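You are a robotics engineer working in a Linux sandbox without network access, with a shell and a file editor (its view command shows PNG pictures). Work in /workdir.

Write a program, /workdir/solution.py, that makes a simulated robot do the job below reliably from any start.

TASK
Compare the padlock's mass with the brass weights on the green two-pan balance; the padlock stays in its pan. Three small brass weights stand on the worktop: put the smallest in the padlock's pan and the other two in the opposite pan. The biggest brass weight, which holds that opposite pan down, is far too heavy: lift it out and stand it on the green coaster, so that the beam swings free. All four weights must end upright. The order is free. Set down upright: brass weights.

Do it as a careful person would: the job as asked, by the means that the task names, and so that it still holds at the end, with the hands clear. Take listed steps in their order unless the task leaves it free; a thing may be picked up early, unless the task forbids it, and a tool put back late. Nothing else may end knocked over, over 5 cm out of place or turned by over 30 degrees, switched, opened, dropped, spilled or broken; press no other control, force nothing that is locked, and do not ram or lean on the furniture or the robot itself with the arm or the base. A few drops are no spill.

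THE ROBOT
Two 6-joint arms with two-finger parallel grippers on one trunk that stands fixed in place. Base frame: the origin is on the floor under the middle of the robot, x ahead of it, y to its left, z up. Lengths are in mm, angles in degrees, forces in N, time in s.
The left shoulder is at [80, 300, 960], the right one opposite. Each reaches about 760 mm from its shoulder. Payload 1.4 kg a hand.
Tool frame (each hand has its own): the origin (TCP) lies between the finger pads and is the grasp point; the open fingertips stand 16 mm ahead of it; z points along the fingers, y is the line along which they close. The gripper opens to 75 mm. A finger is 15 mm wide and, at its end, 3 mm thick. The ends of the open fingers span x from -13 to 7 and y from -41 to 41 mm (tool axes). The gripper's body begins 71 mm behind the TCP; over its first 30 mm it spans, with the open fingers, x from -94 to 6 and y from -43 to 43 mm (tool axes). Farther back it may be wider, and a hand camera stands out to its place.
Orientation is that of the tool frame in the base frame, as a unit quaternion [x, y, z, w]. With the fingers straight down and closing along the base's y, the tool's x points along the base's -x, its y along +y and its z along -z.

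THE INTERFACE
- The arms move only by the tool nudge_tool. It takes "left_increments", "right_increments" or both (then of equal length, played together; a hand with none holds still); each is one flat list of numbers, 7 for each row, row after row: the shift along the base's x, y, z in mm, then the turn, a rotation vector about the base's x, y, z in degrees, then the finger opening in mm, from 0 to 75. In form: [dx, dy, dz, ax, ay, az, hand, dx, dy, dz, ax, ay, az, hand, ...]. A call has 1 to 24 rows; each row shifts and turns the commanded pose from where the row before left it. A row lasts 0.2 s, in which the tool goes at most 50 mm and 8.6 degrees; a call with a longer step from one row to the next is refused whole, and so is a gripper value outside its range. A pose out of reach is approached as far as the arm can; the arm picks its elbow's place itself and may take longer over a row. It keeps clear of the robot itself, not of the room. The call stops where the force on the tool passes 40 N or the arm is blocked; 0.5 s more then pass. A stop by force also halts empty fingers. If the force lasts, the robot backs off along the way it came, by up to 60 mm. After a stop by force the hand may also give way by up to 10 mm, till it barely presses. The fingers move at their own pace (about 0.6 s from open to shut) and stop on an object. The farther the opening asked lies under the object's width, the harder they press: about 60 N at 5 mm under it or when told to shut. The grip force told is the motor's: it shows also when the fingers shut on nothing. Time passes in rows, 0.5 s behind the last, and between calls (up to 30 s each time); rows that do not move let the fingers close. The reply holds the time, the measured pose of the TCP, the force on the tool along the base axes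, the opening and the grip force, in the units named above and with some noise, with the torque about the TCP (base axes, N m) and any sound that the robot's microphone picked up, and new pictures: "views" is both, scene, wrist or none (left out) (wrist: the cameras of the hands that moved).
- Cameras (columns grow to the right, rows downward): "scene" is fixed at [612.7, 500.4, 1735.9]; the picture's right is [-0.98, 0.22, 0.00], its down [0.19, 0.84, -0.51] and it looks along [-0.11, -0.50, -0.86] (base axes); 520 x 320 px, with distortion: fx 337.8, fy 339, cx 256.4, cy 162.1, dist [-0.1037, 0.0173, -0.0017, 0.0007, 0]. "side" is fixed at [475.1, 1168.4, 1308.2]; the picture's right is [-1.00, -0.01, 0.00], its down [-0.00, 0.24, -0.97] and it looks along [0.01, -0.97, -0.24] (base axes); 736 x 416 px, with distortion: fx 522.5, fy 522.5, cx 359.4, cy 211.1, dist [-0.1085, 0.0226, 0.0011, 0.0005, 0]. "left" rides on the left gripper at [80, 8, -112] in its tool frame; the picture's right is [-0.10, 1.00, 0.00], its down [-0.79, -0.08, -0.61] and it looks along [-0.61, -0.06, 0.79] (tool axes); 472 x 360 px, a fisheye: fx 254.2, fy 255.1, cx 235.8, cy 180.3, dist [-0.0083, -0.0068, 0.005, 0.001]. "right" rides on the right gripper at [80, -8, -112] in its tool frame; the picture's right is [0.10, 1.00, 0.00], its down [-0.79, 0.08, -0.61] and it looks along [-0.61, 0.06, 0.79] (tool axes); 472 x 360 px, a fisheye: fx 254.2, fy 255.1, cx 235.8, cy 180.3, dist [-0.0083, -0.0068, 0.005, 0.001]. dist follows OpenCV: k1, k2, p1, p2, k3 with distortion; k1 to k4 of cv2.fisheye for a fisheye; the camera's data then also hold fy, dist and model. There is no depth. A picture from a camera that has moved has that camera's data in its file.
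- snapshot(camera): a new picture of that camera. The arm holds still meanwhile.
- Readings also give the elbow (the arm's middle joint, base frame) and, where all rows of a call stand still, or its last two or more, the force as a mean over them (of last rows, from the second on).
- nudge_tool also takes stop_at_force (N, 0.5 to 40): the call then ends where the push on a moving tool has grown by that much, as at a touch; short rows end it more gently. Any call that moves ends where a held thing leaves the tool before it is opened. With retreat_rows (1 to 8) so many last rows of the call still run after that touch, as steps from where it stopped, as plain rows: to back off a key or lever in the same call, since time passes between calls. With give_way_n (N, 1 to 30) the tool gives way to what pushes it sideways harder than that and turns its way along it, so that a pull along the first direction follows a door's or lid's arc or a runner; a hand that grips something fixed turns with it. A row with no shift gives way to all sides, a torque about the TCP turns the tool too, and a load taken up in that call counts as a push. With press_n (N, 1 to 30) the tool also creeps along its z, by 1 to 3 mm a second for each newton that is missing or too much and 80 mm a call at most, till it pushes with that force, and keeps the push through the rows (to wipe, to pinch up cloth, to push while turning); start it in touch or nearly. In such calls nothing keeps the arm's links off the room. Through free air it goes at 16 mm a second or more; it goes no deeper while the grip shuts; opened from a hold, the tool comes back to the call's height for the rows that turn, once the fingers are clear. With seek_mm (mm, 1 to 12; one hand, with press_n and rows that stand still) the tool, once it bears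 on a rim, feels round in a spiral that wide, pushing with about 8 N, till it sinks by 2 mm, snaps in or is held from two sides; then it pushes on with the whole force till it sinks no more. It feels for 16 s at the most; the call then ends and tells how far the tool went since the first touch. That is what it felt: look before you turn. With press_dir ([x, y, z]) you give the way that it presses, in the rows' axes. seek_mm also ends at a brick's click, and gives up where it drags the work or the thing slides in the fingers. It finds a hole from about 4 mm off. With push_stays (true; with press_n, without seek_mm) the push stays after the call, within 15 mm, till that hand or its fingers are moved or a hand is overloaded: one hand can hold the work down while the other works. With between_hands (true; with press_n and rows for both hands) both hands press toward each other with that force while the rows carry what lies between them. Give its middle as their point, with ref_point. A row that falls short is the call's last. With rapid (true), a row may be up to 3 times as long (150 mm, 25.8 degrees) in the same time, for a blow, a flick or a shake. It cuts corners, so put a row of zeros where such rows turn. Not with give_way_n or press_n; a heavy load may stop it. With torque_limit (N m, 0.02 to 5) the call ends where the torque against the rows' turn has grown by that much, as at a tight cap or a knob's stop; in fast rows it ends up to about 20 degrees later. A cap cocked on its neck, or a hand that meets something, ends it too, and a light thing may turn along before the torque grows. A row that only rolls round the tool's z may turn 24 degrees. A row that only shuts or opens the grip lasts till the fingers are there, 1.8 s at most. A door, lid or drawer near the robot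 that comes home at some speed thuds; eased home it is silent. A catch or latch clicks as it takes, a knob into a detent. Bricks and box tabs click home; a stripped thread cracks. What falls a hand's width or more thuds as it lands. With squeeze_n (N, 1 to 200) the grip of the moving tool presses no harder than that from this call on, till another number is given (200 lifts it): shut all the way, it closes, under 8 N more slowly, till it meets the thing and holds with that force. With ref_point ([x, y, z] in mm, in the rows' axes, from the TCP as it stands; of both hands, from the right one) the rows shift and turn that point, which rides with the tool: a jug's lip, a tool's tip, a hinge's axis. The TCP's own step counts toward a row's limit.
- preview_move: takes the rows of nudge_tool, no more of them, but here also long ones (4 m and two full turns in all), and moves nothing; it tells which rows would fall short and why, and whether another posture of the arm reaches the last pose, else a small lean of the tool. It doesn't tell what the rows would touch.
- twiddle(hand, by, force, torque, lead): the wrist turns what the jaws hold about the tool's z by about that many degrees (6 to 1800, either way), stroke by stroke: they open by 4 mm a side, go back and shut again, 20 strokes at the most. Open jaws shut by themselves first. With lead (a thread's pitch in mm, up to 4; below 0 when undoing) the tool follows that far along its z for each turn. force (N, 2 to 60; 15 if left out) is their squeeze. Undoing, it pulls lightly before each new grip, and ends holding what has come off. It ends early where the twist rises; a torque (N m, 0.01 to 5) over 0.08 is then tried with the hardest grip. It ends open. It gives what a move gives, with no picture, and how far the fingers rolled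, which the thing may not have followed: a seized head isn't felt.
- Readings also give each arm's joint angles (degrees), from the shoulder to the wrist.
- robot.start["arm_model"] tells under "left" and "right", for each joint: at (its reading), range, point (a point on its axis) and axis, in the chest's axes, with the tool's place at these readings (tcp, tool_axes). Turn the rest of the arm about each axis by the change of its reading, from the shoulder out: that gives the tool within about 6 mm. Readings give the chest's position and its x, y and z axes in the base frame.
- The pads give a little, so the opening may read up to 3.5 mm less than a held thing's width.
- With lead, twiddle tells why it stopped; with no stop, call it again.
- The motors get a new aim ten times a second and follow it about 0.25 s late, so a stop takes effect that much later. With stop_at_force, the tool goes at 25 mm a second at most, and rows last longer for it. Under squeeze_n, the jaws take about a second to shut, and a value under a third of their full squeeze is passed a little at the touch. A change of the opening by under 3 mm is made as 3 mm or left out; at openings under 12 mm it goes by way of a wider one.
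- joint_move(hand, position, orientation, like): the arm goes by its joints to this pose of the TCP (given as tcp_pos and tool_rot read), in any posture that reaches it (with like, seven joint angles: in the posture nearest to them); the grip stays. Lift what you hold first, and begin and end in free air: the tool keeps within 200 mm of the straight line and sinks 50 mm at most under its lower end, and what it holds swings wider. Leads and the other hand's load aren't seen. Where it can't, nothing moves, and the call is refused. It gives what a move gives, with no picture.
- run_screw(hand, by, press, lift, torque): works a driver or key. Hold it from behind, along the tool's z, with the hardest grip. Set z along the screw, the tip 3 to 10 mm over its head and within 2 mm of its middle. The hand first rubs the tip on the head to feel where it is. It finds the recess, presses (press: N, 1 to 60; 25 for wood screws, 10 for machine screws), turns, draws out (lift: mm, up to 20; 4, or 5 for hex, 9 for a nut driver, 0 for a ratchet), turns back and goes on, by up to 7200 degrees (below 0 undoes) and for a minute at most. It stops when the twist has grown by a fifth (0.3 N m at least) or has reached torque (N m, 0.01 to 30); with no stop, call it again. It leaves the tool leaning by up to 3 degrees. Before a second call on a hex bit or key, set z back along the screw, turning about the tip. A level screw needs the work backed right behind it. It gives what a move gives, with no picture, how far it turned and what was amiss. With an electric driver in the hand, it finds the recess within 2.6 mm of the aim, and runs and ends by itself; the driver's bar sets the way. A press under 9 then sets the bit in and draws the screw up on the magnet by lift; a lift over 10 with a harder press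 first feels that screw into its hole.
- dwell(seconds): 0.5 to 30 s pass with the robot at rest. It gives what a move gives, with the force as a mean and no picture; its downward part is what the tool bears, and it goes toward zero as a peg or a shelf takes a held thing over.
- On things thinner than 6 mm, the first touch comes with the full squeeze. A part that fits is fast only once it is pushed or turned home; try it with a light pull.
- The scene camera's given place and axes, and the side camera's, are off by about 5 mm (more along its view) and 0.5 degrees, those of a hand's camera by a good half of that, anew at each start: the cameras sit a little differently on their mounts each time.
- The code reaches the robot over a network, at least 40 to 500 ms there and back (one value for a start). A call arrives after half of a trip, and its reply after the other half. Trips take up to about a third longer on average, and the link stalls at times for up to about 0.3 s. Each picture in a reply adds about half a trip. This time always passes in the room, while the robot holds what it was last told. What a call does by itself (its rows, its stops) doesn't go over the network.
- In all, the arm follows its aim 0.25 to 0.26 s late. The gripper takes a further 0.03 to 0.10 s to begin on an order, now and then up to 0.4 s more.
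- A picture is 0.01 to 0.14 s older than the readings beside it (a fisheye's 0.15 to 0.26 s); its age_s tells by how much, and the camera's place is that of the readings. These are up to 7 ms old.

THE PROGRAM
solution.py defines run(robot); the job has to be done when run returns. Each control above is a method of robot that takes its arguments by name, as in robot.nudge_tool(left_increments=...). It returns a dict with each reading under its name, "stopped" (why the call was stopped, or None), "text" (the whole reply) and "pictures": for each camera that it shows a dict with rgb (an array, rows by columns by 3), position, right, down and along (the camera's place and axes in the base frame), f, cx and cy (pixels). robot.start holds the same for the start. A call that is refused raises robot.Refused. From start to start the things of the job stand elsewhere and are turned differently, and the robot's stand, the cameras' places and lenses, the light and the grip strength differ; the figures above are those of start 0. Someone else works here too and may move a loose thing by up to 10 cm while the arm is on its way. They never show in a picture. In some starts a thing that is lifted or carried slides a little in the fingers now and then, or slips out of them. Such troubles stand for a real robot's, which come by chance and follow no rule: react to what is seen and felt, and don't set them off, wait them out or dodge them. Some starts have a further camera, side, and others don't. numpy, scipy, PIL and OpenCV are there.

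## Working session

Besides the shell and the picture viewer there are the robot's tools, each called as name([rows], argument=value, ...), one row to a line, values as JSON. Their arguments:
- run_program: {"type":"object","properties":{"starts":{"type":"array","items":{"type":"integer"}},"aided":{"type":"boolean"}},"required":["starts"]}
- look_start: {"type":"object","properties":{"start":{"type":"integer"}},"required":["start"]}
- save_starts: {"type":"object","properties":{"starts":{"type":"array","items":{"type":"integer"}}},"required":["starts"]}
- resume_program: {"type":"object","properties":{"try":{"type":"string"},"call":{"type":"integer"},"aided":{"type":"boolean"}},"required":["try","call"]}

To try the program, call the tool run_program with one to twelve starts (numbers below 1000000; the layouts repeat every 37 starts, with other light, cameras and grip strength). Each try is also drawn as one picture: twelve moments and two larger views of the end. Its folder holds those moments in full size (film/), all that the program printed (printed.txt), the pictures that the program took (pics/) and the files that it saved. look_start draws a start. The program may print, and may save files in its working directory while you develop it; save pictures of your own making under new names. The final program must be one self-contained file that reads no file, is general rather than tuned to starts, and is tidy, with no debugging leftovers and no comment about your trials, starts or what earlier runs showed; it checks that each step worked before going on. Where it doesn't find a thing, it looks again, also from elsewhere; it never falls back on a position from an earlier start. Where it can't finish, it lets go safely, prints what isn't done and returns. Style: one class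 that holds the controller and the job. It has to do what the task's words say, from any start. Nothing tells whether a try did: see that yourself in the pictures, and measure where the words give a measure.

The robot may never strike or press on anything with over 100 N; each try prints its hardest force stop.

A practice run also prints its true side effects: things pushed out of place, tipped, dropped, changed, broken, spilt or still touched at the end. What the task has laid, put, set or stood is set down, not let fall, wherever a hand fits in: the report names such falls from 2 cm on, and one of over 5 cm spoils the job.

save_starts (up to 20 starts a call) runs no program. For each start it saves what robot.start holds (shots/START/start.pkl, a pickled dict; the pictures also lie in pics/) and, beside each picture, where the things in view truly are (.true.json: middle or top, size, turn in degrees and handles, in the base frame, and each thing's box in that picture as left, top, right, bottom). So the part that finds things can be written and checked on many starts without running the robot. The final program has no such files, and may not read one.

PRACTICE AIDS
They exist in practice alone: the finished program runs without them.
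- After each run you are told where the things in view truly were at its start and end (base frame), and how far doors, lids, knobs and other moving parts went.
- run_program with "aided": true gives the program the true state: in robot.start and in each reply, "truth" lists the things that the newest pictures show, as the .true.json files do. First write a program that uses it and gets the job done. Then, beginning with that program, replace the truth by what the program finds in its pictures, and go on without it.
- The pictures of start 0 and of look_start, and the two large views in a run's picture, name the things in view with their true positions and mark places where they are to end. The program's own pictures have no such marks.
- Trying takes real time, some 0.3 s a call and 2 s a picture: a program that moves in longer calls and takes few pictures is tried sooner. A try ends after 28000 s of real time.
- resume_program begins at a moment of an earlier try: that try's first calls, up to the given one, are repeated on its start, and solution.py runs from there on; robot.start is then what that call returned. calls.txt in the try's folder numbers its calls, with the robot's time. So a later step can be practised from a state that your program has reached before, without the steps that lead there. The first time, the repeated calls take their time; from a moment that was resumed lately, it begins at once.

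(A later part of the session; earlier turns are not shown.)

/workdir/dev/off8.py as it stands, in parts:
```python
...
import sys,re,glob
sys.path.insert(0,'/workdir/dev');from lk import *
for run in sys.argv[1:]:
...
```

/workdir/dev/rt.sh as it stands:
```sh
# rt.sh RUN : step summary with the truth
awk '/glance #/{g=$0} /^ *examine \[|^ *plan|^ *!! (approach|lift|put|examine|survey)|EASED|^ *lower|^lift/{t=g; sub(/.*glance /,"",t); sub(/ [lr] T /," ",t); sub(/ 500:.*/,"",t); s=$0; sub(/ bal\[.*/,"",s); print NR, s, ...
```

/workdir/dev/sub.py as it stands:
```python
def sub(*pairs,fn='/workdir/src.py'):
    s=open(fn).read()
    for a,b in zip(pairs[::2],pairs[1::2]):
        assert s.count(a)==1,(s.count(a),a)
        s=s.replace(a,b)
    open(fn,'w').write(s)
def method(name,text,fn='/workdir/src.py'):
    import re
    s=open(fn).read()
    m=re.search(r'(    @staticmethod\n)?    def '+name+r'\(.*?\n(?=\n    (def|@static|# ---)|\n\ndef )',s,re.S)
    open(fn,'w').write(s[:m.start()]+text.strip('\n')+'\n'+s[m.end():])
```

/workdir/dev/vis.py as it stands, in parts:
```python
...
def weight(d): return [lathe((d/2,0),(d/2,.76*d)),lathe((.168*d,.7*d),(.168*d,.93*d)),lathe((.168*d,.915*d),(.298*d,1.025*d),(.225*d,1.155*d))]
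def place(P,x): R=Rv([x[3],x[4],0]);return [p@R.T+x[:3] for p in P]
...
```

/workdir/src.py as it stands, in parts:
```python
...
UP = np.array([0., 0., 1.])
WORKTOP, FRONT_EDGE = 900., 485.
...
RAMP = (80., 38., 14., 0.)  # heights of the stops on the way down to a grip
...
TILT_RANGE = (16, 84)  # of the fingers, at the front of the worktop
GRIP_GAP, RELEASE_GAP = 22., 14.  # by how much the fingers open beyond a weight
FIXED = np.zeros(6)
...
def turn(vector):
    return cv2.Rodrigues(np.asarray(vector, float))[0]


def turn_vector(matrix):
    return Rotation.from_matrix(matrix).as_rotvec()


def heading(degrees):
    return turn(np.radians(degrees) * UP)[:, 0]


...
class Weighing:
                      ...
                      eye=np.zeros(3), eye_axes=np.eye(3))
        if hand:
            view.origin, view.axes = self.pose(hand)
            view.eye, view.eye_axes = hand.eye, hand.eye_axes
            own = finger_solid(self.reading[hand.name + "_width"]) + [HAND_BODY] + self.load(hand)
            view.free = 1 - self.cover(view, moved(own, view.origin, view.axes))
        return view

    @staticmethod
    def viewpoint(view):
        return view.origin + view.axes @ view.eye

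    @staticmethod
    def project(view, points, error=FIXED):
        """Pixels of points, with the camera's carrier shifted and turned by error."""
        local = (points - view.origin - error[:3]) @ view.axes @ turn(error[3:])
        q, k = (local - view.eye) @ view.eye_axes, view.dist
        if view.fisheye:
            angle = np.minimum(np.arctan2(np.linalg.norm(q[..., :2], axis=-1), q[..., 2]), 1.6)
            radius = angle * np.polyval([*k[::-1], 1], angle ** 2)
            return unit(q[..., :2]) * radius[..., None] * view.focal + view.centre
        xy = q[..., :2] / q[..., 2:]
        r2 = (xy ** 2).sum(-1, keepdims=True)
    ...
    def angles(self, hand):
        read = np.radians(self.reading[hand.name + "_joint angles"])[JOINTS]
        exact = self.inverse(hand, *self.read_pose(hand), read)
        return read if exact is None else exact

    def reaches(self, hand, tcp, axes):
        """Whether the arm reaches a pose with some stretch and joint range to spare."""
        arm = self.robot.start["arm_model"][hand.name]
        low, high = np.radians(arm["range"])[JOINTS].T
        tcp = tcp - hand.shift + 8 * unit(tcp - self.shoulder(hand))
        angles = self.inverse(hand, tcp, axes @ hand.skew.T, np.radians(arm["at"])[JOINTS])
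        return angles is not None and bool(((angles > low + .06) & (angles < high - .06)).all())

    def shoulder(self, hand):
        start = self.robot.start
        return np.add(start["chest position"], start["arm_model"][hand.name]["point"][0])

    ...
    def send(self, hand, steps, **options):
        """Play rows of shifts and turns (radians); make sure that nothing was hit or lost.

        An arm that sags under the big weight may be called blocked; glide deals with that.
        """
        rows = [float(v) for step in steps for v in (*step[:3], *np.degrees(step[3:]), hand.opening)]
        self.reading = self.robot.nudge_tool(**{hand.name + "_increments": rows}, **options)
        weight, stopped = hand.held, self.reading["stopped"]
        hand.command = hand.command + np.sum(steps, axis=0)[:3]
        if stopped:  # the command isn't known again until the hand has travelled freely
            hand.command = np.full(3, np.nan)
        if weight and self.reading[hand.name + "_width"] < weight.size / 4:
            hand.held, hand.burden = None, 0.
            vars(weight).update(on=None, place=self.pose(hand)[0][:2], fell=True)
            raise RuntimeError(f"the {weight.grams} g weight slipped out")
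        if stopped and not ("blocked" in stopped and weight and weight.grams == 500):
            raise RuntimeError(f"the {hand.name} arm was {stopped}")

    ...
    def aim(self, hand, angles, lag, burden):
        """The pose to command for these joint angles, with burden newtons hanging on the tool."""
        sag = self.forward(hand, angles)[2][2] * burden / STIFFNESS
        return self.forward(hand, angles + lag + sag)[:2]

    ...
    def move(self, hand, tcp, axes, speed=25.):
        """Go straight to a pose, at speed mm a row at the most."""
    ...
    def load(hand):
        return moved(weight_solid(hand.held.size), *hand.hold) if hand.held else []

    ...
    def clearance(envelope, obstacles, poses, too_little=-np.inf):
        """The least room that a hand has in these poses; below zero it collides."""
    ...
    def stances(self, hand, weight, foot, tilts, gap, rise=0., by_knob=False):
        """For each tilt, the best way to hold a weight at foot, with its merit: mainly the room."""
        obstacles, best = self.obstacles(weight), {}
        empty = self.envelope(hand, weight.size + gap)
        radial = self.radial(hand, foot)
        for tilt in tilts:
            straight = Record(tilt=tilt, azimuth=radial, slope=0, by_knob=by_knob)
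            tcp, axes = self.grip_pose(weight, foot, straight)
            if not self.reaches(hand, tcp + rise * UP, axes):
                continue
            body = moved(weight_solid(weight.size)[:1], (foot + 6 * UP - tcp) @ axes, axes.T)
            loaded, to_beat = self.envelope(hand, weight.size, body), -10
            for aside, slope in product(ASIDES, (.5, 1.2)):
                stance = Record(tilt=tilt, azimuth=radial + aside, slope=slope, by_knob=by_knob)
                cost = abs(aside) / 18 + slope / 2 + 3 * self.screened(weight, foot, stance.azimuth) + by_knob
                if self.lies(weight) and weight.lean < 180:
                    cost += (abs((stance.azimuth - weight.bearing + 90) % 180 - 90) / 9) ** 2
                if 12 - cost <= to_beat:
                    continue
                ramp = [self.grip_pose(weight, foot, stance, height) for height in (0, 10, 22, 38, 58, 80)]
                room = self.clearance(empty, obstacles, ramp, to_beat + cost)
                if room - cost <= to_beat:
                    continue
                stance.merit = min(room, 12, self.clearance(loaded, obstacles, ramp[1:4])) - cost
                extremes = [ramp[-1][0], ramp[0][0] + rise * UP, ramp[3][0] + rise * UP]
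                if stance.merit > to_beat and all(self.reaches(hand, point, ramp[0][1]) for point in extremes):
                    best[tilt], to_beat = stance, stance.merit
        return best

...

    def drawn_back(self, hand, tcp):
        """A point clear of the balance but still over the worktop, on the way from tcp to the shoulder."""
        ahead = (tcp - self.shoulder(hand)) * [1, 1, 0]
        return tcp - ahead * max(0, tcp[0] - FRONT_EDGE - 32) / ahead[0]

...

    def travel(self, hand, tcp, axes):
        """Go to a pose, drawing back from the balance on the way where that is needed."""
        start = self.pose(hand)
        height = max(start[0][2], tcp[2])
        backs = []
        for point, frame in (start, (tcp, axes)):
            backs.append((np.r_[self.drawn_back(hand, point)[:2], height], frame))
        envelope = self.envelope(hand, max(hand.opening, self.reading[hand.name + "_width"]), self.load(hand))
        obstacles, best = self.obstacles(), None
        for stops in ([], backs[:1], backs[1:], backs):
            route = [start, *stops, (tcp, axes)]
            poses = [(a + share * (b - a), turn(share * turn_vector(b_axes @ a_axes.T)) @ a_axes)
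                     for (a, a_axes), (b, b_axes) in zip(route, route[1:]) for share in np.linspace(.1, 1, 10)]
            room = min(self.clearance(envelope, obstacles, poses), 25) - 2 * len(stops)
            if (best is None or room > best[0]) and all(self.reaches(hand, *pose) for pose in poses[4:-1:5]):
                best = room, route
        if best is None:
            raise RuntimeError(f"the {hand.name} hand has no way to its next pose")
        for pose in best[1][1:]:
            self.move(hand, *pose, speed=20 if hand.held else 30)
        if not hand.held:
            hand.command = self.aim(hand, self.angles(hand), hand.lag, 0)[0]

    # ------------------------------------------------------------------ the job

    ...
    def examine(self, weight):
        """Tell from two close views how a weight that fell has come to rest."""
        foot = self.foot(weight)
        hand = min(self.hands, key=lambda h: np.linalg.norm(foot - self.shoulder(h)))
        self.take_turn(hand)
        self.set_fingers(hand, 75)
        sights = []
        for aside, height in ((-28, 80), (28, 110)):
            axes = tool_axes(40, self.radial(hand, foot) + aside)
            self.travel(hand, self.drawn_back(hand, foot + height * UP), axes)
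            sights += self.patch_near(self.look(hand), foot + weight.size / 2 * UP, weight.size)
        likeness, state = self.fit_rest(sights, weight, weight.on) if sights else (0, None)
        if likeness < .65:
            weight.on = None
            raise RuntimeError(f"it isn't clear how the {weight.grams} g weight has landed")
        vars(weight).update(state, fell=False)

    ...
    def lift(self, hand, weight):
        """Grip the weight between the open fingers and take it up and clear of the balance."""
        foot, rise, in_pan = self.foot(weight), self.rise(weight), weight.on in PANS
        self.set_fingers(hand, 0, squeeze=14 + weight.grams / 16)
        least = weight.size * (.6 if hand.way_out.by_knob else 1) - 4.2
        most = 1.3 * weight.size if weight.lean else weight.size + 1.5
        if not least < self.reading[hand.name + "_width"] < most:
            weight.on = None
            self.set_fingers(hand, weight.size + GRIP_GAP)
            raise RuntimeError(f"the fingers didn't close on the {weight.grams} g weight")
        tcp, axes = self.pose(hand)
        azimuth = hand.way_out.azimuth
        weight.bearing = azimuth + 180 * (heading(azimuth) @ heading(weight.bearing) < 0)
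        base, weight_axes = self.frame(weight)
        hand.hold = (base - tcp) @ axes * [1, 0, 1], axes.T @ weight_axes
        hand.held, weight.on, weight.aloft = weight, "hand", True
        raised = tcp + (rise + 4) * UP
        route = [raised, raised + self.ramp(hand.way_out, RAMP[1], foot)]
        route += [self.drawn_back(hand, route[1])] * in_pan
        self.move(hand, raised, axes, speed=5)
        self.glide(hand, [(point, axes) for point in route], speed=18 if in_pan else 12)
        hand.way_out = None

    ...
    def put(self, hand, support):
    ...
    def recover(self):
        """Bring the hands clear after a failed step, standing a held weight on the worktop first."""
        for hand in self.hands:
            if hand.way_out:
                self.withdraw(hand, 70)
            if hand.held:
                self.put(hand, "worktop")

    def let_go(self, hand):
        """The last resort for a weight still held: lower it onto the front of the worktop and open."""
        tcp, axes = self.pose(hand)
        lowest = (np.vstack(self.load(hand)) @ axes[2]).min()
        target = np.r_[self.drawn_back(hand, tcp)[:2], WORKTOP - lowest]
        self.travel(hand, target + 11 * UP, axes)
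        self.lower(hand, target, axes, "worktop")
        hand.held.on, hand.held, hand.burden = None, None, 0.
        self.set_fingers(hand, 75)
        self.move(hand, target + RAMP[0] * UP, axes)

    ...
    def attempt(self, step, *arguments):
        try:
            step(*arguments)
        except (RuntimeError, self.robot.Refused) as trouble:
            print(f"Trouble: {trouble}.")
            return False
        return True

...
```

```bash
cd /workdir && cat dev/slips.py; python dev/slips.py 2>&1 | tail -60; sh dev/rt.sh 029_start135 | head -30
```

```text
import glob,re,sys
for f in sorted(glob.glob('/workdir/runs/*/log.txt')):
    if len(sys.argv)>1 and f.split('/')[3][:3]<sys.argv[1]: continue
    L=open(f).read().splitlines()
    for i,l in enumerate(L):
        m=re.search(r'!! (lift|put).*the (\d+) g weight slipped',l)
        if m:
            g=m[2]
            def T(rng):
                for k in rng:
                    q=re.search(r'glance.* '+g+r':([-\d,]+)',L[k])
                    if q: return q[1]
            st=(['']+[x for x in L[:i] if re.match(r' *plan',x)])[-1]
            last=[x for x in L[:i] if re.match(r' *#\d',x)]
            pos=lambda x:re.search(r'\[.*?\] w \S+',x)[0]
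            grip=(last[:1]+[x for x in last if 'set_fingers' in x])[-1]
            print(f.split('/')[3],g,' '.join(st.split()[2:6]),'| grip',pos(grip),'| stop',pos(last[-1]),'| from',T(range(i,0,-1)),'to',T(range(i,len(L))))
019_start53 100 right t56 az4 sl0.5 | grip [560.3 -268.3 919.7] w 25.0 | stop [533.4 -269.9 1020.8] w 0.0 | from 553,-276,946,0 to 543,-229,900,0
021_start68 100 right t56 az-7 sl0.5 | grip [540.1 -364.9 919.8] w 24.8 | stop [563.3 -319.1 1016. ] w 0.0 | from 520,-349,946,0 to 555,-317,900,0
021_start68 100 right t56 az-3 sl0.5 | grip [560.6 -331.8 920.7] w 24.5 | stop [545.2 -329.2 977.7] w 0.0 | from 555,-317,900,0 to 566,-373,891,125
022_start68 100 right t52 az51 sl0.5 | grip [583.4 -275.2 920.2] w 24.8 | stop [569.1 -276.1 976.3] w 0.0 | from 578,-258,900,0 to None
022_start70 100  | grip [604.1 -227.4 923. ] w 24.8 | stop [589. -229.6 975.3] w 0.0 | from 616,-224,900,0 to 624,-257,900,0
023_start135 100 right t48 az14 sl0.5 | grip [513.2 -191.5 921.8] w 25.1 | stop [516.2 -190.9 976.6] w 0.0 | from 519,-192,900,0 to 517,-197,900,90
023_start68 500 left t40 az-30 sl0.5 | grip [536.8 24.1 927.7] w 43.9 | stop [540.8  22.3 1012.8] w 0.0 | from 527,34,900,0 to 522,37,900,0
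023_start96 50 right t48 az25 sl0.5 | grip [614.4 -52.6 917.6] w 19.0 | stop [600.3 -59.7 970.9] w 0.0 | from 599,-22,900,0 to 625,-19,900,180
023_start96 50 right t44 az12 sl1.2 | grip [644.2 -44.3 920.9] w 19.8 | stop [626.2 -49. 959.4] w 0.0 | from 624,-18,900,180 to 606,-18,899,90
024_start135 50 right t52 az52 sl0.5 | grip [651.8 -171.2 919. ] w 19.1 | stop [640.4 -180.9 960.4] w 0.0 | from 661,-170,900,0 to 779,-188,900,90
024_start70 50 right t56 az32 sl0.5 | grip [531.  5.6 920.3] w 19.0 | stop [535.4  7.7 943. ] w 0.0 | from 534,11,900,0 to 528,7,900,0
029_start135 100 right t56 az22 sl0.5 | grip [523.4 -118.  920.9] w 25.1 | stop [520.4 -119. 1066.9] w 13.1 | from 520,-111,948,0 to 523,-55,896,90
31 plan 500 right t72 az-8 sl0.5 m10.4 coaster | #12 20:534,121,900,0 100:527,-108,900,0 50:661,-170,900,0
51 lift right 500 | #21 20:534,121,900,0 100:527,-108,900,0 50:661,-170,900,0
73 lower [543.2 243.7 928.1] | #29 20:534,121,900,0 100:527,-108,900,0 50:661,-170,900,0
86 plan 20 left t48 az-21 sl0.5 m11.8 left pan | #39 20:534,121,900,0 100:527,-108,900,0 50:661,-170,900,0
114 lift left 20 | #52 20:534,121,900,0 100:527,-108,900,0 50:661,-170,900,0
138 lower [654.2 103.6 1000.1] | #60 20:637,112,1018,1 100:527,-108,900,0 50:661,-170,900,0
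152 plan 100 right t56 az22 sl0.5 m11.8 right pan | #70 20:655,107,980,0 100:527,-108,900,0 50:661,-170,900,0
175 lift right 100 | #80 20:655,107,980,0 100:527,-108,900,0 50:661,-170,900,0
187 !! put ('the right arm was stopped in row 7 (right hand): the held thing left the tool; the commanded pose is now the measured one') | #84 20:655,107,980,0 100:520,-111,948,0 50:661,-170,900,0
189 !! put ('the 100 g weight slipped out') | #84 20:655,107,980,0 100:520,-111,948,0 50:661,-170,900,0
215 examine [0.57, 0.54] [525. -67.9] lean90 b100 | #97 20:655,107,980,0 100:523,-55,896,90 50:661,-170,900,0
216 plan_righting 100 left t44 az-78 sl0.5 m9.5 | #97 20:655,107,980,0 100:523,-55,896,90 50:661,-170,900,0
252 lift left 100 | #117 20:655,107,980,0 100:523,-55,896,90 50:661,-170,900,0
274 lower [526.2 102.7 926.1] | #125 20:655,107,980,0 100:509,111,937,65 50:661,-170,900,0
297 examine [0.47, 0.56] [520.4 109.3] lean90 b160 | #141 20:655,107,980,0 100:514,113,896,90 50:661,-170,900,0
298 plan_righting 100 left t80 az-22 sl0.5 m11.7 | #141 20:655,107,980,0 100:514,113,896,90 50:661,-170,900,0
323 lift left 100 | #153 20:655,107,980,0 100:514,113,896,90 50:661,-170,900,0
334 !! put ("a pose is out of the left arm's reach") | #157 20:655,107,980,0 100:512,115,941,90 50:661,-170,900,0
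341 !! put ("a pose is out of the left arm's reach") | #158 20:655,107,980,0 100:512,115,941,90 50:661,-170,900,0
348 !! put ("a pose is out of the left arm's reach") | #159 20:655,107,980,0 100:512,115,941,90 50:661,-170,900,0
355 !! put ("a pose is out of the left arm's reach") | #160 20:655,107,980,0 100:513,115,941,90 50:661,-170,900,0
362 !! put ("a pose is out of the left arm's reach") | #161 20:655,107,980,0 100:513,115,942,90 50:661,-170,900,0
369 !! put ("a pose is out of the left arm's reach") | #162 20:655,107,980,0 100:513,115,942,90 50:661,-170,900,0
376 !! put ("a pose is out of the left arm's reach") | #163 20:655,107,980,0 100:513,115,942,90 50:661,-170,900,0
383 !! put ("a pose is out of the left arm's reach") | #164 20:655,107,980,0 100:513,115,942,90 50:661,-170,900,0
390 !! put ("a pose is out of the left arm's reach") | #165 20:655,107,980,0 100:513,115,942,90 50:661,-170,900,0
397 !! put ("a pose is out of the left arm's reach") | #166 20:655,107,980,0 100:513,115,942,90 50:661,-170,900,0
404 !! put ("a pose is out of the left arm's reach") | #167 20:655,107,980,0 100:513,115,942,90 50:661,-170,900,0
411 !! put ("a pose is out of the left arm's reach") | #168 20:655,107,980,0 100:513,115,942,90 50:661,-170,900,0
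418 !! put ("a pose is out of the left arm's reach") | #169 20:655,107,980,0 100:513,115,943,90 50:661,-170,900,0
```

```bash
cd /workdir && cp src.py dev/src_v6.py && cat > /tmp/e1.py <<'EOF'
import sys; sys.path.insert(0,'/workdir/dev')
from sub import *
sub('''        weight, stopped = hand.held, self.reading["stopped"]
''','''        weight, stopped = hand.held, self.reading["stopped"] or ""
''',
'''        if weight and self.reading[hand.name + "_width"] < weight.size / 4:
''','''        if weight and ("left the tool" in stopped or self.reading[hand.name + "_width"] < weight.size / 4):
''',
'''                extremes = [ramp[-1][0], ramp[0][0] + rise * UP, ramp[3][0] + rise * UP]
                if stance.merit > to_beat and all(self.reaches(hand, point, ramp[0][1]) for point in extremes):
''','''                raised, axes = ramp[0][0] + rise * UP, ramp[0][1]
                extremes = [ramp[-1][0], raised, raised + self.ramp(stance, RAMP[1 if rise else 0], foot)]
                if stance.merit > to_beat and all(self.reaches(hand, point, axes) for point in extremes):
''',
'''GRIP_GAP, RELEASE_GAP''','''LOAD_LANE, FREE_LANE = (550, 550), (0, 517)  # ranges of x in which a hand passes in front of the balance
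GRIP_GAP, RELEASE_GAP''',
'''        route += [self.drawn_back(hand, route[1])] * in_pan
''','''        route += [self.in_lane(hand, route[1], LOAD_LANE)] * in_pan
''',
'''self.drawn_back(hand, foot + height * UP), axes)''','''self.in_lane(hand, foot + height * UP, FREE_LANE), axes)''',
'''np.r_[self.drawn_back(hand, tcp)[:2], WORKTOP - lowest]''','''np.r_[self.in_lane(hand, tcp, FREE_LANE)[:2], WORKTOP - lowest]''',
'''            if hand.held:
                self.put(hand, "worktop")
''','''            if hand.held and not self.attempt(self.put, hand, "worktop"):
                self.let_go(hand) if hand.held else self.recover()
''',
'''            if hand.held:
                self.attempt(self.let_go, hand)
''','')
method('drawn_back','''
    def in_lane(self, hand, tcp, lane):
        """The nearest point within a lane on the level line from tcp toward the shoulder."""
        ahead = (tcp - self.shoulder(hand)) * [1, 1, 0]
        return tcp - ahead * (tcp[0] - np.clip(tcp[0], *lane)) / ahead[0]
''')
method('ramp','''
    @staticmethod
    def ramp(stance, height, place=None):
        """The offset at height up a stance's ramp; a load to or from place stays over the worktop."""
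        room = np.inf if place is None else max(0, place[0] - FRONT_EDGE - 42)
        return height * (UP - min(stance.slope, room / RAMP[0]) * heading(stance.azimuth))
''')
method('travel','''
    def travel(self, hand, tcp, axes):
        """Go to a pose, drawing back from the balance on the way where that is needed."""
        start, end = self.pose(hand), (tcp, axes)
        height, detours = max(start[0][2], tcp[2]), [(0, [])]
        for cost, lane in [(0, LOAD_LANE), (6, FREE_LANE)] if hand.held else [(0, FREE_LANE)]:
            a, b = [(np.r_[self.in_lane(hand, point, lane)[:2], height], frame) for point, frame in (start, end)]
            detours += [(cost + 2, [a]), (cost + 2, [b]), (cost + 4, [a, b])]
        envelope = self.envelope(hand, max(hand.opening, self.reading[hand.name + "_width"]), self.load(hand))
        obstacles, best = self.obstacles(), None
        for cost, stops in detours:
            route = [start, *stops, end]
            poses = [(a + share * (b - a), turn(share * turn_vector(b_axes @ a_axes.T)) @ a_axes)
                     for (a, a_axes), (b, b_axes) in zip(route, route[1:]) for share in np.linspace(.1, 1, 10)]
            room = min(self.clearance(envelope, obstacles, poses), 25) - cost
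            if (best is None or room > best[0]) and all(self.reaches(hand, *pose) for pose in poses[4:-1:5]):
                best = room, route
        if best is None:
            raise RuntimeError(f"the {hand.name} hand has no way to its next pose")
        for pose in best[1][1:]:
            self.move(hand, *pose, speed=20 if hand.held else 30)
        if not hand.held:
            hand.command = self.aim(hand, self.angles(hand), hand.lag, 0)[0]
''')
EOF
python /tmp/e1.py && grep -n "drawn_back" src.py dev/*.py | grep -v src_v; sed -n '/def recover/,/def prepare/p' src.py
```

```text
    def recover(self):
        """Bring the hands clear after a failed step, standing a held weight on the worktop first."""
        for hand in self.hands:
            if hand.way_out:
                self.withdraw(hand, 70)
            if hand.held and not self.attempt(self.put, hand, "worktop"):
                self.let_go(hand) if hand.held else self.recover()

    def let_go(self, hand):
        """The last resort for a weight still held: lower it onto the front of the worktop and open."""
        tcp, axes = self.pose(hand)
        lowest = (np.vstack(self.load(hand)) @ axes[2]).min()
        target = np.r_[self.in_lane(hand, tcp, FREE_LANE)[:2], WORKTOP - lowest]
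        self.travel(hand, target + 11 * UP, axes)
        self.lower(hand, target, axes, "worktop")
        hand.held.on, hand.held, hand.burden = None, None, 0.
        self.set_fingers(hand, 75)
        self.move(hand, target + RAMP[0] * UP, axes)

    def prepare(self):
```

```bash
cd /workdir && cat > /tmp/e2.py <<'EOF'
import sys; sys.path.insert(0,'/workdir/dev')
from sub import *
method('recover','''
    def recover(self):
        """Bring the hands clear after a failed step, standing a held weight on the worktop first."""
        for hand in self.hands:
            self.attempt(self.withdraw, hand, 70)
            if hand.held:
                self.attempt(self.put, hand, "worktop")
                self.attempt(self.withdraw, hand, 70)
            if hand.held:
                self.let_go(hand)
''')
method('withdraw','''
    def withdraw(self, hand, height):
        """Back out along the ramp on which the hand came in, if it is still on it."""
        if hand.way_out:
            tcp, axes = self.pose(hand)
            stance, hand.way_out = hand.way_out, None
            self.move(hand, tcp + self.ramp(stance, height, tcp if hand.held else None), axes, speed=12)
''')
EOF
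python /tmp/e2.py && sh dev/build.sh && python -c "import ast;ast.parse(open('solution.py').read())" && cat dev/build.sh && sed -n '/def run(self)/,$p' src.py
```

```text
cd /workdir; cat src.py dev/hook.py > solution.py; python -m py_compile solution.py
    def run(self):
        self.attempt(self.prepare)
        while any(weight.turns < 12 for weight in self.undone()):
            weight = min(self.undone(), key=lambda w: w.turns // 4)
            weight.turns += 1
            if self.attempt(self.carry, weight) and not self.undone():
                self.attempt(self.inspect)
        self.attempt(self.recover)
        for hand in self.hands:
            self.attempt(self.park, hand)
        for weight in self.undone():
            print(f"Not done: the {weight.grams} g weight is not seen standing in its place.")


def run(robot):
    Weighing(robot).run()
```

run_program(starts=[135], aided=true)

```text
start 135: the program ran to its end; ended at 269 s after 140 calls; force stops 0; side effects: none; picture: runs/030_start135/film.png
truly, at the start (base frame, mm): 20 g brass weight middle [534.0, 121.0, 909.0], turned -66.0 degrees; left balance pan top [680.0, 99.0, 1012.0], turned -90.0 degrees; 100 g brass weight middle [527.0, -108.0, 915.0], turned 8.0 degrees; right balance pan top [680.0, -99.0, 980.0], turned -90.0 degrees; 50 g brass weight middle [661.0, -170.0, 912.0], turned 70.0 degrees; 500 g brass weight middle [700.0, -99.0, 1006.0], turned 0.0 degrees; green coaster middle [544.0, 248.0, 902.0], turned -107.0 degrees; dishwasher start button middle [508.0, -212.0, 783.0], slid to -0.0 (shut 0.0, open 2.0); dishwasher power button middle [508.0, 126.0, 783.0], slid to -0.0 (shut 0.0, open 2.0); dishwasher program dial middle [499.0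, 67.0, 789.0], turned to -0.0 degrees (shut 0.0, open 240.0); black patterned coffee saucer middle [713.0, 310.0, 908.0], turned 0.0 degrees; black patterned coffee cup middle [720.0, 313.0, 931.0], turned 19.0 degrees; right balance pan middle [680.0, -99.0, 982.0], turned to -9.0 degrees (shut -12.0, open 12.0); left balance pan middle [680.0, 99.0, 1013.0], turned to -9.0 degrees (shut -12.0, open 12.0); padlock middle [695.0, 96.0, 1019.0], turned 0.0 degrees; two-pan balance middle [680.0, 0.0, 967.0], turned -90.0 degrees
truly, at the end (base frame, mm): 20 g brass weight middle [659.0, 108.0, 1005.0], turned -63.0 degrees; left balance pan top [680.0, 100.0, 996.0], turned -90.0 degrees; 100 g brass weight middle [685.0, -123.0, 1011.0], turned 0.0 degrees; right balance pan top [680.0, -100.0, 996.0], turned -90.0 degrees; 50 g brass weight middle [656.0, -90.0, 1008.0], turned 25.0 degrees; 500 g brass weight middle [548.0, 255.0, 931.0], turned 32.0 degrees; green coaster middle [544.0, 248.0, 902.0], turned -107.0 degrees; dishwasher start button middle [508.0, -212.0, 783.0], slid to -0.0 (shut 0.0, open 2.0); black patterned coffee cup middle [720.0, 313.0, 931.0], turned 19.0 degrees; black patterned coffee saucer middle [713.0, 310.0, 908.0], turned 0.0 degrees; dishwasher power button middle [508.0, 126.0, 783.0], slid to -0.0 (shut 0.0, open 2.0); right balance pan middle [680.0, -100.0, 997.0], turned to 0.0 degrees (shut -12.0, open 12.0); left balance pan middle [680.0, 100.0, 997.0], turned to 0.0 degrees (shut -12.0, open 12.0); dishwasher program dial middle [499.0, 67.0, 789.0], turned to -0.0 degrees (shut 0.0, open 240.0); padlock middle [695.0, 98.0, 1003.0], turned 0.0 degrees; water glass middle [730.0, 590.0, 963.0], turned 25.0 degrees
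truly, parts that move: dishwasher start button slides from 0 (shut) to 2 (open) mm: -0 at the start, -0 to -0 on the way, -0 at the end; dishwasher power button slides from 0 (shut) to 2 (open) mm: -0 at the start, -0 to -0 on the way, -0 at the end; dishwasher program dial turns from 0 (shut) to 240 (open) degrees: -0 at the start, -0 to -0 on the way, -0 at the end; right balance pan turns from -12 (shut) to 12 (open) degrees: -9 at the start, -9 to -9 on the way, -9 at the end; left balance pan turns from -12 (shut) to 12 (open) degrees: -9 at the start, -9 to -9 on the way, -9 at the end; balance beam turns from -9 (shut) to 9 (open) degrees: 9 at the start, -9 to 9 on the way, -0 at the end; coffee machine button slides from 0 (shut) to 3 (open) mm: -0 at the start, -0 to -0 on the way, -0 at the end; right balance pan turns from -12 (shut) to 12 (open) degrees: 9 at the start, 9 to 9 on the way, 9 at the end
```

```bash
cd /workdir && cat runs/030_start135/printed.txt; sh dev/rt.sh 030_start135 | head -30; python dev/slips.py 030
```

```text
31 plan 500 right t72 az-8 sl0.5 m10.4 coaster | #12 20:534,121,900,0 100:527,-108,900,0 50:661,-170,900,0
51 lift right 500 | #21 20:534,121,900,0 100:527,-108,900,0 50:661,-170,900,0
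73 lower [544. 244.6 930. ] | #29 20:534,121,900,0 100:527,-108,900,0 50:661,-170,900,0
87 plan 20 left t52 az-21 sl0.5 m11.8 left pan | #40 20:534,121,900,0 100:527,-108,900,0 50:661,-170,900,0
116 lift left 20 | #54 20:534,121,900,0 100:527,-108,900,0 50:661,-170,900,0
140 lower [653.1 103.6 997.7] | #62 20:634,113,1018,0 100:527,-108,900,0 50:661,-170,900,0
154 plan 100 right t56 az22 sl0.5 m11.8 right pan | #72 20:659,106,980,0 100:527,-108,900,0 50:661,-170,900,0
181 lift right 100 | #84 20:659,106,980,0 100:527,-108,900,0 50:661,-170,900,0
209 lower [680.4 -129.7 1030.5] | #92 20:659,106,980,0 100:638,-135,1049,0 50:661,-170,900,0
224 plan 50 right t56 az52 sl0.5K m2.6 right pan | #107 20:659,106,980,0 100:685,-122,1012,0 50:661,-170,900,0
247 lift right 50 | #117 20:659,106,981,0 100:685,-122,1011,0 50:661,-170,900,0
273 lower [652.5 -95.8 1038.3] | #126 20:659,106,980,0 100:685,-122,1012,0 50:609,-92,1049,1
```

run_program(starts=[68,53,96,70,172], aided=true)

```text
start 68: the program ran to its end; ended at 384 s after 193 calls; force stops 0; side effects: none; picture: runs/031_start68/film.png
truly, at the start (base frame, mm): 20 g brass weight middle [606.0, 89.0, 909.0], turned 23.0 degrees; left balance pan top [680.0, 49.0, 1012.0], turned -90.0 degrees; 100 g brass weight middle [534.0, -349.0, 915.0], turned 0.0 degrees; right balance pan top [680.0, -149.0, 980.0], turned -90.0 degrees; 50 g brass weight middle [528.0, -71.0, 912.0], turned 83.0 degrees; 500 g brass weight middle [700.0, -149.0, 1006.0], turned 0.0 degrees; green coaster middle [574.0, 216.0, 902.0], turned 62.0 degrees; dishwasher start button middle [508.0, -262.0, 783.0], slid to -0.0 (shut 0.0, open 2.0); dishwasher power button middle [508.0, 76.0, 783.0], slid to -0.0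 (shut 0.0, open 2.0); dishwasher program dial middle [499.0, 17.0, 789.0], turned to -0.0 degrees (shut 0.0, open 240.0); black patterned coffee saucer middle [713.0, 260.0, 908.0], turned 0.0 degrees; black patterned coffee cup middle [720.0, 263.0, 931.0], turned 19.0 degrees; right balance pan middle [680.0, -149.0, 982.0], turned to -9.0 degrees (shut -12.0, open 12.0); two-pan balance middle [680.0, -50.0, 967.0], turned -90.0 degrees; balance beam middle [680.0, -50.0, 965.0], turned to 9.0 degrees (shut -9.0, open 9.0); corner drawer middle [717.0, 492.0, 765.0], slid to 0.0 (shut 0.0, open 379.0)
truly, at the end (base frame, mm): 20 g brass weight middle [652.0, 57.0, 1005.0], turned 22.0 degrees; left balance pan top [680.0, 50.0, 996.0], turned -90.0 degrees; 100 g brass weight middle [690.0, -172.0, 1011.0], turned 20.0 degrees; right balance pan top [680.0, -150.0, 996.0], turned -90.0 degrees; 50 g brass weight middle [656.0, -157.0, 1008.0], turned 58.0 degrees; 500 g brass weight middle [565.0, 215.0, 931.0], turned 20.0 degrees; green coaster middle [574.0, 216.0, 902.0], turned 62.0 degrees; dishwasher start button middle [508.0, -262.0, 783.0], slid to -0.0 (shut 0.0, open 2.0); black patterned coffee cup middle [720.0, 263.0, 931.0], turned 19.0 degrees; right balance pan middle [680.0, -150.0, 997.0], turned to 0.1 degrees (shut -12.0, open 12.0); black patterned coffee saucer middle [713.0, 260.0, 908.0], turned 0.0 degrees; dishwasher power button middle [508.0, 76.0, 783.0], slid to -0.0 (shut 0.0, open 2.0); water glass middle [730.0, 540.0, 963.0], turned 25.0 degrees; left balance pan middle [680.0, 50.0, 997.0], turned to 0.1 degrees (shut -12.0, open 12.0); dishwasher program dial middle [499.0, 17.0, 789.0], turned to -0.0 degrees (shut 0.0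, open 240.0); balance beam middle [680.0, -50.0, 965.0], turned to -0.1 degrees (shut -9.0, open 9.0)
truly, parts that move: dishwasher start button slides from 0 (shut) to 2 (open) mm: -0 at the start, -0 to -0 on the way, -0 at the end; dishwasher power button slides from 0 (shut) to 2 (open) mm: -0 at the start, -0 to -0 on the way, -0 at the end; dishwasher program dial turns from 0 (shut) to 240 (open) degrees: -0 at the start, -0 to -0 on the way, -0 at the end; right balance pan turns from -12 (shut) to 12 (open) degrees: -9 at the start, -9 to -9 on the way, -9 at the end; balance beam turns from -9 (shut) to 9 (open) degrees: 9 at the start, -9 to 9 on the way, -0.1 at the end; corner drawer slides from 0 (shut) to 379 (open) mm: 0 at the start, 0 to 0 on the way, 0 at the end; left balance pan turns from -12 (shut) to 12 (open) degrees: -9 at the start, -9 to -9 on the way, -9 at the end; coffee machine button slides from 0 (shut) to 3 (open) mm: -0 at the start, -0 to -0 on the way, -0 at the end
Trouble: the 500 g weight slipped out.
Trouble: the 100 g weight is not where it was.

start 53: the program ran to its end; ended at 353 s after 169 calls; force stops 0; side effects: none; picture: runs/031_start53/film.png
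truly, at the start (base frame, mm): 20 g brass weight middle [505.0, -61.0, 909.0], turned 13.0 degrees; left balance pan top [680.0, 49.0, 1012.0], turned -90.0 degrees; 100 g brass weight middle [571.0, -275.0, 915.0], turned -180.0 degrees; right balance pan top [680.0, -149.0, 980.0], turned -90.0 degrees; 50 g brass weight middle [586.0, -79.0, 912.0], turned 3.0 degrees; 500 g brass weight middle [700.0, -149.0, 1006.0], turned 0.0 degrees; green coaster middle [539.0, 202.0, 902.0], turned -88.0 degrees; dishwasher start button middle [508.0, -262.0, 783.0], slid to -0.0 (shut 0.0, open 2.0); dishwasher power button middle [508.0, 76.0, 783.0], slid to -0.0 (shut 0.0, open 2.0); dishwasher program dial middle [499.0, 17.0, 789.0], turned to -0.0 degrees (shut 0.0, open 240.0); black patterned coffee saucer middle [713.0, 260.0, 908.0], turned 0.0 degrees; black patterned coffee cup middle [720.0, 263.0, 931.0], turned 19.0 degrees; right balance pan middle [680.0, -149.0, 982.0], turned to -9.0 degrees (shut -12.0, open 12.0); two-pan balance middle [680.0, -50.0, 967.0], turned -90.0 degrees; balance beam middle [680.0, -50.0, 965.0], turned to 9.0 degrees (shut -9.0, open 9.0); corner drawer middle [717.0, 492.0, 765.0], slid to 0.0 (shut 0.0, open 379.0)
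truly, at the end (base frame, mm): 20 g brass weight middle [657.0, 57.0, 1005.0], turned 28.0 degrees; left balance pan top [680.0, 50.0, 996.0], turned -90.0 degrees; 100 g brass weight middle [670.0, -131.0, 1011.0], turned -167.0 degrees; right balance pan top [679.0, -150.0, 996.0], turned -90.0 degrees; 50 g brass weight middle [663.0, -168.0, 1008.0], turned 42.0 degrees; 500 g brass weight middle [542.0, 214.0, 931.0], turned -17.0 degrees; green coaster middle [539.0, 202.0, 902.0], turned -88.0 degrees; dishwasher start button middle [508.0, -262.0, 783.0], slid to -0.0 (shut 0.0, open 2.0); black patterned coffee cup middle [720.0, 263.0, 931.0], turned 19.0 degrees; right balance pan middle [679.0, -150.0, 997.0], turned to 0.0 degrees (shut -12.0, open 12.0); black patterned coffee saucer middle [713.0, 260.0, 908.0], turned 0.0 degrees; dishwasher power button middle [508.0, 76.0, 783.0], slid to -0.0 (shut 0.0, open 2.0); water glass middle [730.0, 540.0, 963.0], turned 25.0 degrees; left balance pan middle [680.0, 50.0, 997.0], turned to 0.0 degrees (shut -12.0, open 12.0); balance beam middle [680.0, -50.0, 965.0], turned to -0.0 degrees (shut -9.0, open 9.0); dishwasher program dial middle [499.0, 17.0, 789.0], turned to -0.0 degrees (shut 0.0, open 240.0)
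truly, parts that move: dishwasher start button slides from 0 (shut) to 2 (open) mm: -0 at the start, -0 to -0 on the way, -0 at the end; dishwasher power button slides from 0 (shut) to 2 (open) mm: -0 at the start, -0 to -0 on the way, -0 at the end; dishwasher program dial turns from 0 (shut) to 240 (open) degrees: -0 at the start, -0 to -0 on the way, -0 at the end; right balance pan turns from -12 (shut) to 12 (open) degrees: -9 at the start, -9 to -9 on the way, -9 at the end; balance beam turns from -9 (shut) to 9 (open) degrees: 9 at the start, -9 to 9 on the way, -0 at the end; corner drawer slides from 0 (shut) to 379 (open) mm: 0 at the start, 0 to 0 on the way, 0 at the end; left balance pan turns from -12 (shut) to 12 (open) degrees: -9 at the start, -9 to -9 on the way, -9 at the end; coffee machine button slides from 0 (shut) to 3 (open) mm: -0 at the start, -0 to -0 on the way, -0 at the end
Trouble: the 500 g weight slipped out.

start 96: the program ran to its end; ended at 3369 s after 1412 calls; force stops 0; side effects: weight tipped; weight on the floor; weight was dropped, not set down; picture: runs/031_start96/film.png
truly, at the start (base frame, mm): 20 g brass weight middle [605.0, 72.0, 909.0], turned -107.0 degrees; left balance pan top [680.0, 99.0, 1012.0], turned -90.0 degrees; 100 g brass weight middle [690.0, -229.0, 915.0], turned -157.0 degrees; right balance pan top [680.0, -99.0, 980.0], turned -90.0 degrees; 50 g brass weight middle [599.0, -22.0, 912.0], turned -75.0 degrees; 500 g brass weight middle [700.0, -99.0, 1006.0], turned 0.0 degrees; green coaster middle [564.0, 242.0, 902.0], turned -83.0 degrees; dishwasher start button middle [508.0, -212.0, 783.0], slid to -0.0 (shut 0.0, open 2.0); dishwasher power button middle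 [508.0, 126.0, 783.0], slid to -0.0 (shut 0.0, open 2.0); dishwasher program dial middle [499.0, 67.0, 789.0], turned to 0.0 degrees (shut 0.0, open 240.0); black patterned coffee saucer middle [713.0, 310.0, 908.0], turned 0.0 degrees; black patterned coffee cup middle [720.0, 313.0, 931.0], turned 19.0 degrees; right balance pan middle [680.0, -99.0, 982.0], turned to -9.0 degrees (shut -12.0, open 12.0); left balance pan middle [680.0, 99.0, 1013.0], turned to -9.0 degrees (shut -12.0, open 12.0); padlock middle [695.0, 96.0, 1019.0], turned 0.0 degrees; two-pan balance middle [680.0, 0.0, 967.0], turned -90.0 degrees
truly, at the end (base frame, mm): 20 g brass weight middle [605.0, 72.0, 909.0], turned -107.0 degrees; left balance pan top [680.0, 99.0, 980.0], turned -90.0 degrees; 100 g brass weight middle [690.0, -229.0, 915.0], turned -157.0 degrees; right balance pan top [680.0, -99.0, 1012.0], turned -90.0 degrees; 50 g brass weight middle [599.0, -22.0, 912.0], turned -75.0 degrees; 500 g brass weight middle [-118.0, 816.0, 27.0], turned 93.0 degrees; green coaster middle [564.0, 242.0, 902.0], turned -83.0 degrees; dishwasher start button middle [508.0, -212.0, 783.0], slid to -0.0 (shut 0.0, open 2.0); black patterned coffee cup middle [720.0, 313.0, 931.0], turned 19.0 degrees; black patterned coffee saucer middle [713.0, 310.0, 908.0], turned 0.0 degrees; dishwasher power button middle [508.0, 126.0, 783.0], slid to -0.0 (shut 0.0, open 2.0); right balance pan middle [680.0, -99.0, 1013.0], turned to 9.0 degrees (shut -12.0, open 12.0); dishwasher program dial middle [499.0, 67.0, 789.0], turned to 0.0 degrees (shut 0.0, open 240.0); left balance pan middle [680.0, 99.0, 982.0], turned to 9.0 degrees (shut -12.0, open 12.0); padlock middle [695.0, 97.0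, 988.0], turned 0.0 degrees; water glass middle [730.0, 590.0, 963.0], turned 25.0 degrees
truly, parts that move: dishwasher start button slides from 0 (shut) to 2 (open) mm: -0 at the start, -0 to -0 on the way, -0 at the end; dishwasher power button slides from 0 (shut) to 2 (open) mm: -0 at the start, -0 to -0 on the way, -0 at the end; dishwasher program dial turns from 0 (shut) to 240 (open) degrees: 0 at the start, 0 to 0 on the way, 0 at the end; right balance pan turns from -12 (shut) to 12 (open) degrees: -9 at the start, -9 to -9 on the way, -9 at the end; left balance pan turns from -12 (shut) to 12 (open) degrees: -9 at the start, -9 to -9 on the way, -9 at the end; balance beam turns from -9 (shut) to 9 (open) degrees: 9 at the start, -9 to 9 on the way, -9 at the end; coffee machine button slides from 0 (shut) to 3 (open) mm: -0 at the start, -0 to -0 on the way, -0 at the end; right balance pan turns from -12 (shut) to 12 (open) degrees: 9 at the start, 9 to 9 on the way, 9 at the end
Trouble: the 500 g weight slipped out.
Trouble: it isn't clear how the 500 g weight has landed.
Trouble: the 500 g weight slipped out.
Trouble: not found: 500 g weight.
Trouble: not found: 500 g weight.
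Trouble: not found: 500 g weight.
Trouble: not found: 500 g weight.
Trouble: not found: 500 g weight.
Trouble: not found: 500 g weight.
Trouble: not found: 500 g weight.
Trouble: not found: 500 g weight.
Trouble: not found: 500 g weight.
Trouble: not found: 500 g weight.
Trouble: not found: 500 g weight.
Trouble: not found: 500 g weight.
Trouble: not found: 500 g weight.
Trouble: not found: 500 g weight.
Trouble: not found: 500 g weight.
Trouble: not found: 500 g weight.
Trouble: not found: 500 g weight.
Trouble: not found: 500 g weight.
Trouble: not found: 500 g weight.
Trouble: not found: 500 g weight.
Trouble: not found: 500 g weight.
Trouble: not found: 500 g weight.
Trouble: not found: 500 g weight.
Trouble: not found: 500 g weight.
Trouble: not found: 500 g weight.
Trouble: not found: 500 g weight.
Trouble: not found: 500 g weight.
Trouble: not found: 500 g weight.
Trouble: not found: 500 g weight.
Trouble: not found: 500 g weight.
Trouble: not found: 500 g weight.
Trouble: not found: 500 g weight.
Trouble: not found: 500 g weight.
Trouble: not found: 500 g weight.
Trouble: not found: 500 g weight.
Trouble: not found: 500 g weight.
Trouble: not found: 500 g weight.
Trouble: not found: 500 g weight.
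Trouble: not found: 500 g weight.
Trouble: not found: 500 g weight.
Trouble: not found: 500 g weight.
Trouble: not found: 500 g weight.
Trouble: not found: 500 g weight.
Trouble: not found: 500 g weight.
Not done: the 500 g weight is not seen standing in its place.
Not done: the 20 g weight is not seen standing in its place.
Not done: the 100 g weight is not seen standing in its place.
Not done: the 50 g weight is not seen standing in its place.

start 70: the program ran to its end; ended at 327 s after 176 calls; force stops 0; side effects: none; picture: runs/031_start70/film.png
truly, at the start (base frame, mm): 20 g brass weight middle [540.0, 79.0, 909.0], turned -39.0 degrees; left balance pan top [680.0, 99.0, 1012.0], turned -90.0 degrees; 100 g brass weight middle [616.0, -224.0, 915.0], turned -135.0 degrees; right balance pan top [680.0, -99.0, 980.0], turned -90.0 degrees; 50 g brass weight middle [534.0, 11.0, 912.0], turned -129.0 degrees; 500 g brass weight middle [700.0, -99.0, 1006.0], turned 0.0 degrees; green coaster middle [561.0, 247.0, 902.0], turned -19.0 degrees; dishwasher start button middle [508.0, -212.0, 783.0], slid to -0.0 (shut 0.0, open 2.0); dishwasher power button middle [508.0, 126.0, 783.0], slid to -0.0 (shut 0.0, open 2.0); dishwasher program dial middle [499.0, 67.0, 789.0], turned to 0.0 degrees (shut 0.0, open 240.0); black patterned coffee saucer middle [713.0, 310.0, 908.0], turned 0.0 degrees; black patterned coffee cup middle [720.0, 313.0, 931.0], turned 19.0 degrees; right balance pan middle [680.0, -99.0, 982.0], turned to -9.0 degrees (shut -12.0, open 12.0); left balance pan middle [680.0, 99.0, 1013.0], turned to -9.0 degrees (shut -12.0, open 12.0); padlock middle [695.0, 96.0, 1019.0], turned 0.0 degrees; two-pan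 balance middle [680.0, 0.0, 967.0], turned -90.0 degrees
truly, at the end (base frame, mm): 20 g brass weight middle [655.0, 108.0, 1005.0], turned -32.0 degrees; left balance pan top [680.0, 100.0, 996.0], turned -90.0 degrees; 100 g brass weight middle [696.0, -118.0, 1011.0], turned -121.0 degrees; right balance pan top [680.0, -100.0, 996.0], turned -90.0 degrees; 50 g brass weight middle [654.0, -106.0, 1008.0], turned -144.0 degrees; 500 g brass weight middle [564.0, 249.0, 931.0], turned 49.0 degrees; green coaster middle [561.0, 247.0, 902.0], turned -19.0 degrees; dishwasher start button middle [508.0, -212.0, 783.0], slid to -0.0 (shut 0.0, open 2.0); black patterned coffee cup middle [720.0, 313.0, 931.0], turned 19.0 degrees; black patterned coffee saucer middle [713.0, 310.0, 908.0], turned 0.0 degrees; dishwasher power button middle [508.0, 126.0, 783.0], slid to -0.0 (shut 0.0, open 2.0); left balance pan middle [680.0, 100.0, 997.0], turned to 0.1 degrees (shut -12.0, open 12.0); right balance pan middle [680.0, -100.0, 997.0], turned to 0.1 degrees (shut -12.0, open 12.0); dishwasher program dial middle [499.0, 67.0, 789.0], turned to 0.0 degrees (shut 0.0, open 240.0); padlock middle [695.0, 98.0, 1003.0], turned 0.0 degrees; water glass middle [730.0, 590.0, 963.0], turned 25.0 degrees
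truly, parts that move: dishwasher start button slides from 0 (shut) to 2 (open) mm: -0 at the start, -0 to -0 on the way, -0 at the end; dishwasher power button slides from 0 (shut) to 2 (open) mm: -0 at the start, -0 to -0 on the way, -0 at the end; dishwasher program dial turns from 0 (shut) to 240 (open) degrees: 0 at the start, 0 to 0 on the way, 0 at the end; right balance pan turns from -12 (shut) to 12 (open) degrees: -9 at the start, -9 to -9 on the way, -9 at the end; left balance pan turns from -12 (shut) to 12 (open) degrees: -9 at the start, -9 to -9 on the way, -9 at the end; balance beam turns from -9 (shut) to 9 (open) degrees: 9 at the start, -9 to 9 on the way, -0.1 at the end; coffee machine button slides from 0 (shut) to 3 (open) mm: -0 at the start, -0 to -0 on the way, -0 at the end; right balance pan turns from -12 (shut) to 12 (open) degrees: 9 at the start, 9 to 9 on the way, 9 at the end

start 172: the program ran to its end; ended at 671 s after 330 calls; force stops 0; side effects: none; picture: runs/031_start172/film.png
truly, at the start (base frame, mm): 20 g brass weight middle [534.0, 121.0, 909.0], turned -66.0 degrees; left balance pan top [680.0, 99.0, 1012.0], turned -90.0 degrees; 100 g brass weight middle [527.0, -108.0, 915.0], turned 8.0 degrees; right balance pan top [680.0, -99.0, 980.0], turned -90.0 degrees; 50 g brass weight middle [661.0, -170.0, 912.0], turned 70.0 degrees; 500 g brass weight middle [700.0, -99.0, 1006.0], turned 0.0 degrees; green coaster middle [544.0, 248.0, 902.0], turned -107.0 degrees; dishwasher start button middle [508.0, -212.0, 783.0], slid to -0.0 (shut 0.0, open 2.0); dishwasher power button middle [508.0, 126.0, 783.0], slid to -0.0 (shut 0.0, open 2.0); dishwasher program dial middle [499.0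, 67.0, 789.0], turned to -0.0 degrees (shut 0.0, open 240.0); black patterned coffee saucer middle [713.0, 310.0, 908.0], turned 0.0 degrees; black patterned coffee cup middle [720.0, 313.0, 931.0], turned 19.0 degrees; right balance pan middle [680.0, -99.0, 982.0], turned to -9.0 degrees (shut -12.0, open 12.0); left balance pan middle [680.0, 99.0, 1013.0], turned to -9.0 degrees (shut -12.0, open 12.0); padlock middle [695.0, 96.0, 1019.0], turned 0.0 degrees; two-pan balance middle [680.0, 0.0, 967.0], turned -90.0 degrees
truly, at the end (base frame, mm): 20 g brass weight middle [658.0, 108.0, 1005.0], turned -79.0 degrees; left balance pan top [682.0, 102.0, 996.0], turned -88.0 degrees; 100 g brass weight middle [705.0, -117.0, 1011.0], turned 4.0 degrees; right balance pan top [690.0, -97.0, 996.0], turned -88.0 degrees; 50 g brass weight middle [665.0, -106.0, 1008.0], turned 65.0 degrees; 500 g brass weight middle [550.0, 254.0, 931.0], turned 22.0 degrees; green coaster middle [544.0, 248.0, 902.0], turned -107.0 degrees; dishwasher start button middle [508.0, -212.0, 783.0], slid to -0.0 (shut 0.0, open 2.0); black patterned coffee cup middle [720.0, 313.0, 931.0], turned 19.0 degrees; black patterned coffee saucer middle [713.0, 310.0, 908.0], turned 0.0 degrees; dishwasher power button middle [508.0, 126.0, 783.0], slid to -0.0 (shut 0.0, open 2.0); left balance pan middle [682.0, 102.0, 997.0], turned to 0.1 degrees (shut -12.0, open 12.0); dishwasher program dial middle [499.0, 67.0, 789.0], turned to -0.0 degrees (shut 0.0, open 240.0); right balance pan middle [690.0, -97.0, 997.0], turned to 0.1 degrees (shut -12.0, open 12.0); padlock middle [700.0, 112.0, 1003.0], turned -3.0 degrees; water glass middle [730.0, 590.0, 963.0], turned 25.0 degrees
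truly, parts that move: dishwasher start button slides from 0 (shut) to 2 (open) mm: -0 at the start, -0 to -0 on the way, -0 at the end; dishwasher power button slides from 0 (shut) to 2 (open) mm: -0 at the start, -0 to -0 on the way, -0 at the end; dishwasher program dial turns from 0 (shut) to 240 (open) degrees: -0 at the start, -0 to -0 on the way, -0 at the end; right balance pan turns from -12 (shut) to 12 (open) degrees: -9 at the start, -9 to -9 on the way, -9 at the end; left balance pan turns from -12 (shut) to 12 (open) degrees: -9 at the start, -9 to -9 on the way, -9 at the end; balance beam turns from -9 (shut) to 9 (open) degrees: 9 at the start, -9 to 9 on the way, -0.1 at the end; coffee machine button slides from 0 (shut) to 3 (open) mm: -0 at the start, -0 to -0 on the way, -0 at the end; right balance pan turns from -12 (shut) to 12 (open) degrees: 9 at the start, 9 to 9 on the way, 9 at the end
Trouble: the 500 g weight slipped out.
Trouble: the 20 g weight is not where it was.
Trouble: the right arm was stopped in row 2 (right hand): the held thing left the tool; the commanded pose is now the measured one.
Trouble: the right arm was stopped in row 1 (right hand): the held thing left the tool; the commanded pose is now the measured one.
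Trouble: the right arm was stopped in row 2 (right hand): the held thing left the tool; the commanded pose is now the measured one.
Trouble: the fingers didn't close on the 50 g weight.
Trouble: the right arm was stopped in row 2 (right hand): the held thing left the tool; the commanded pose is now the measured one.
Trouble: a pose is out of the right arm's reach.
```

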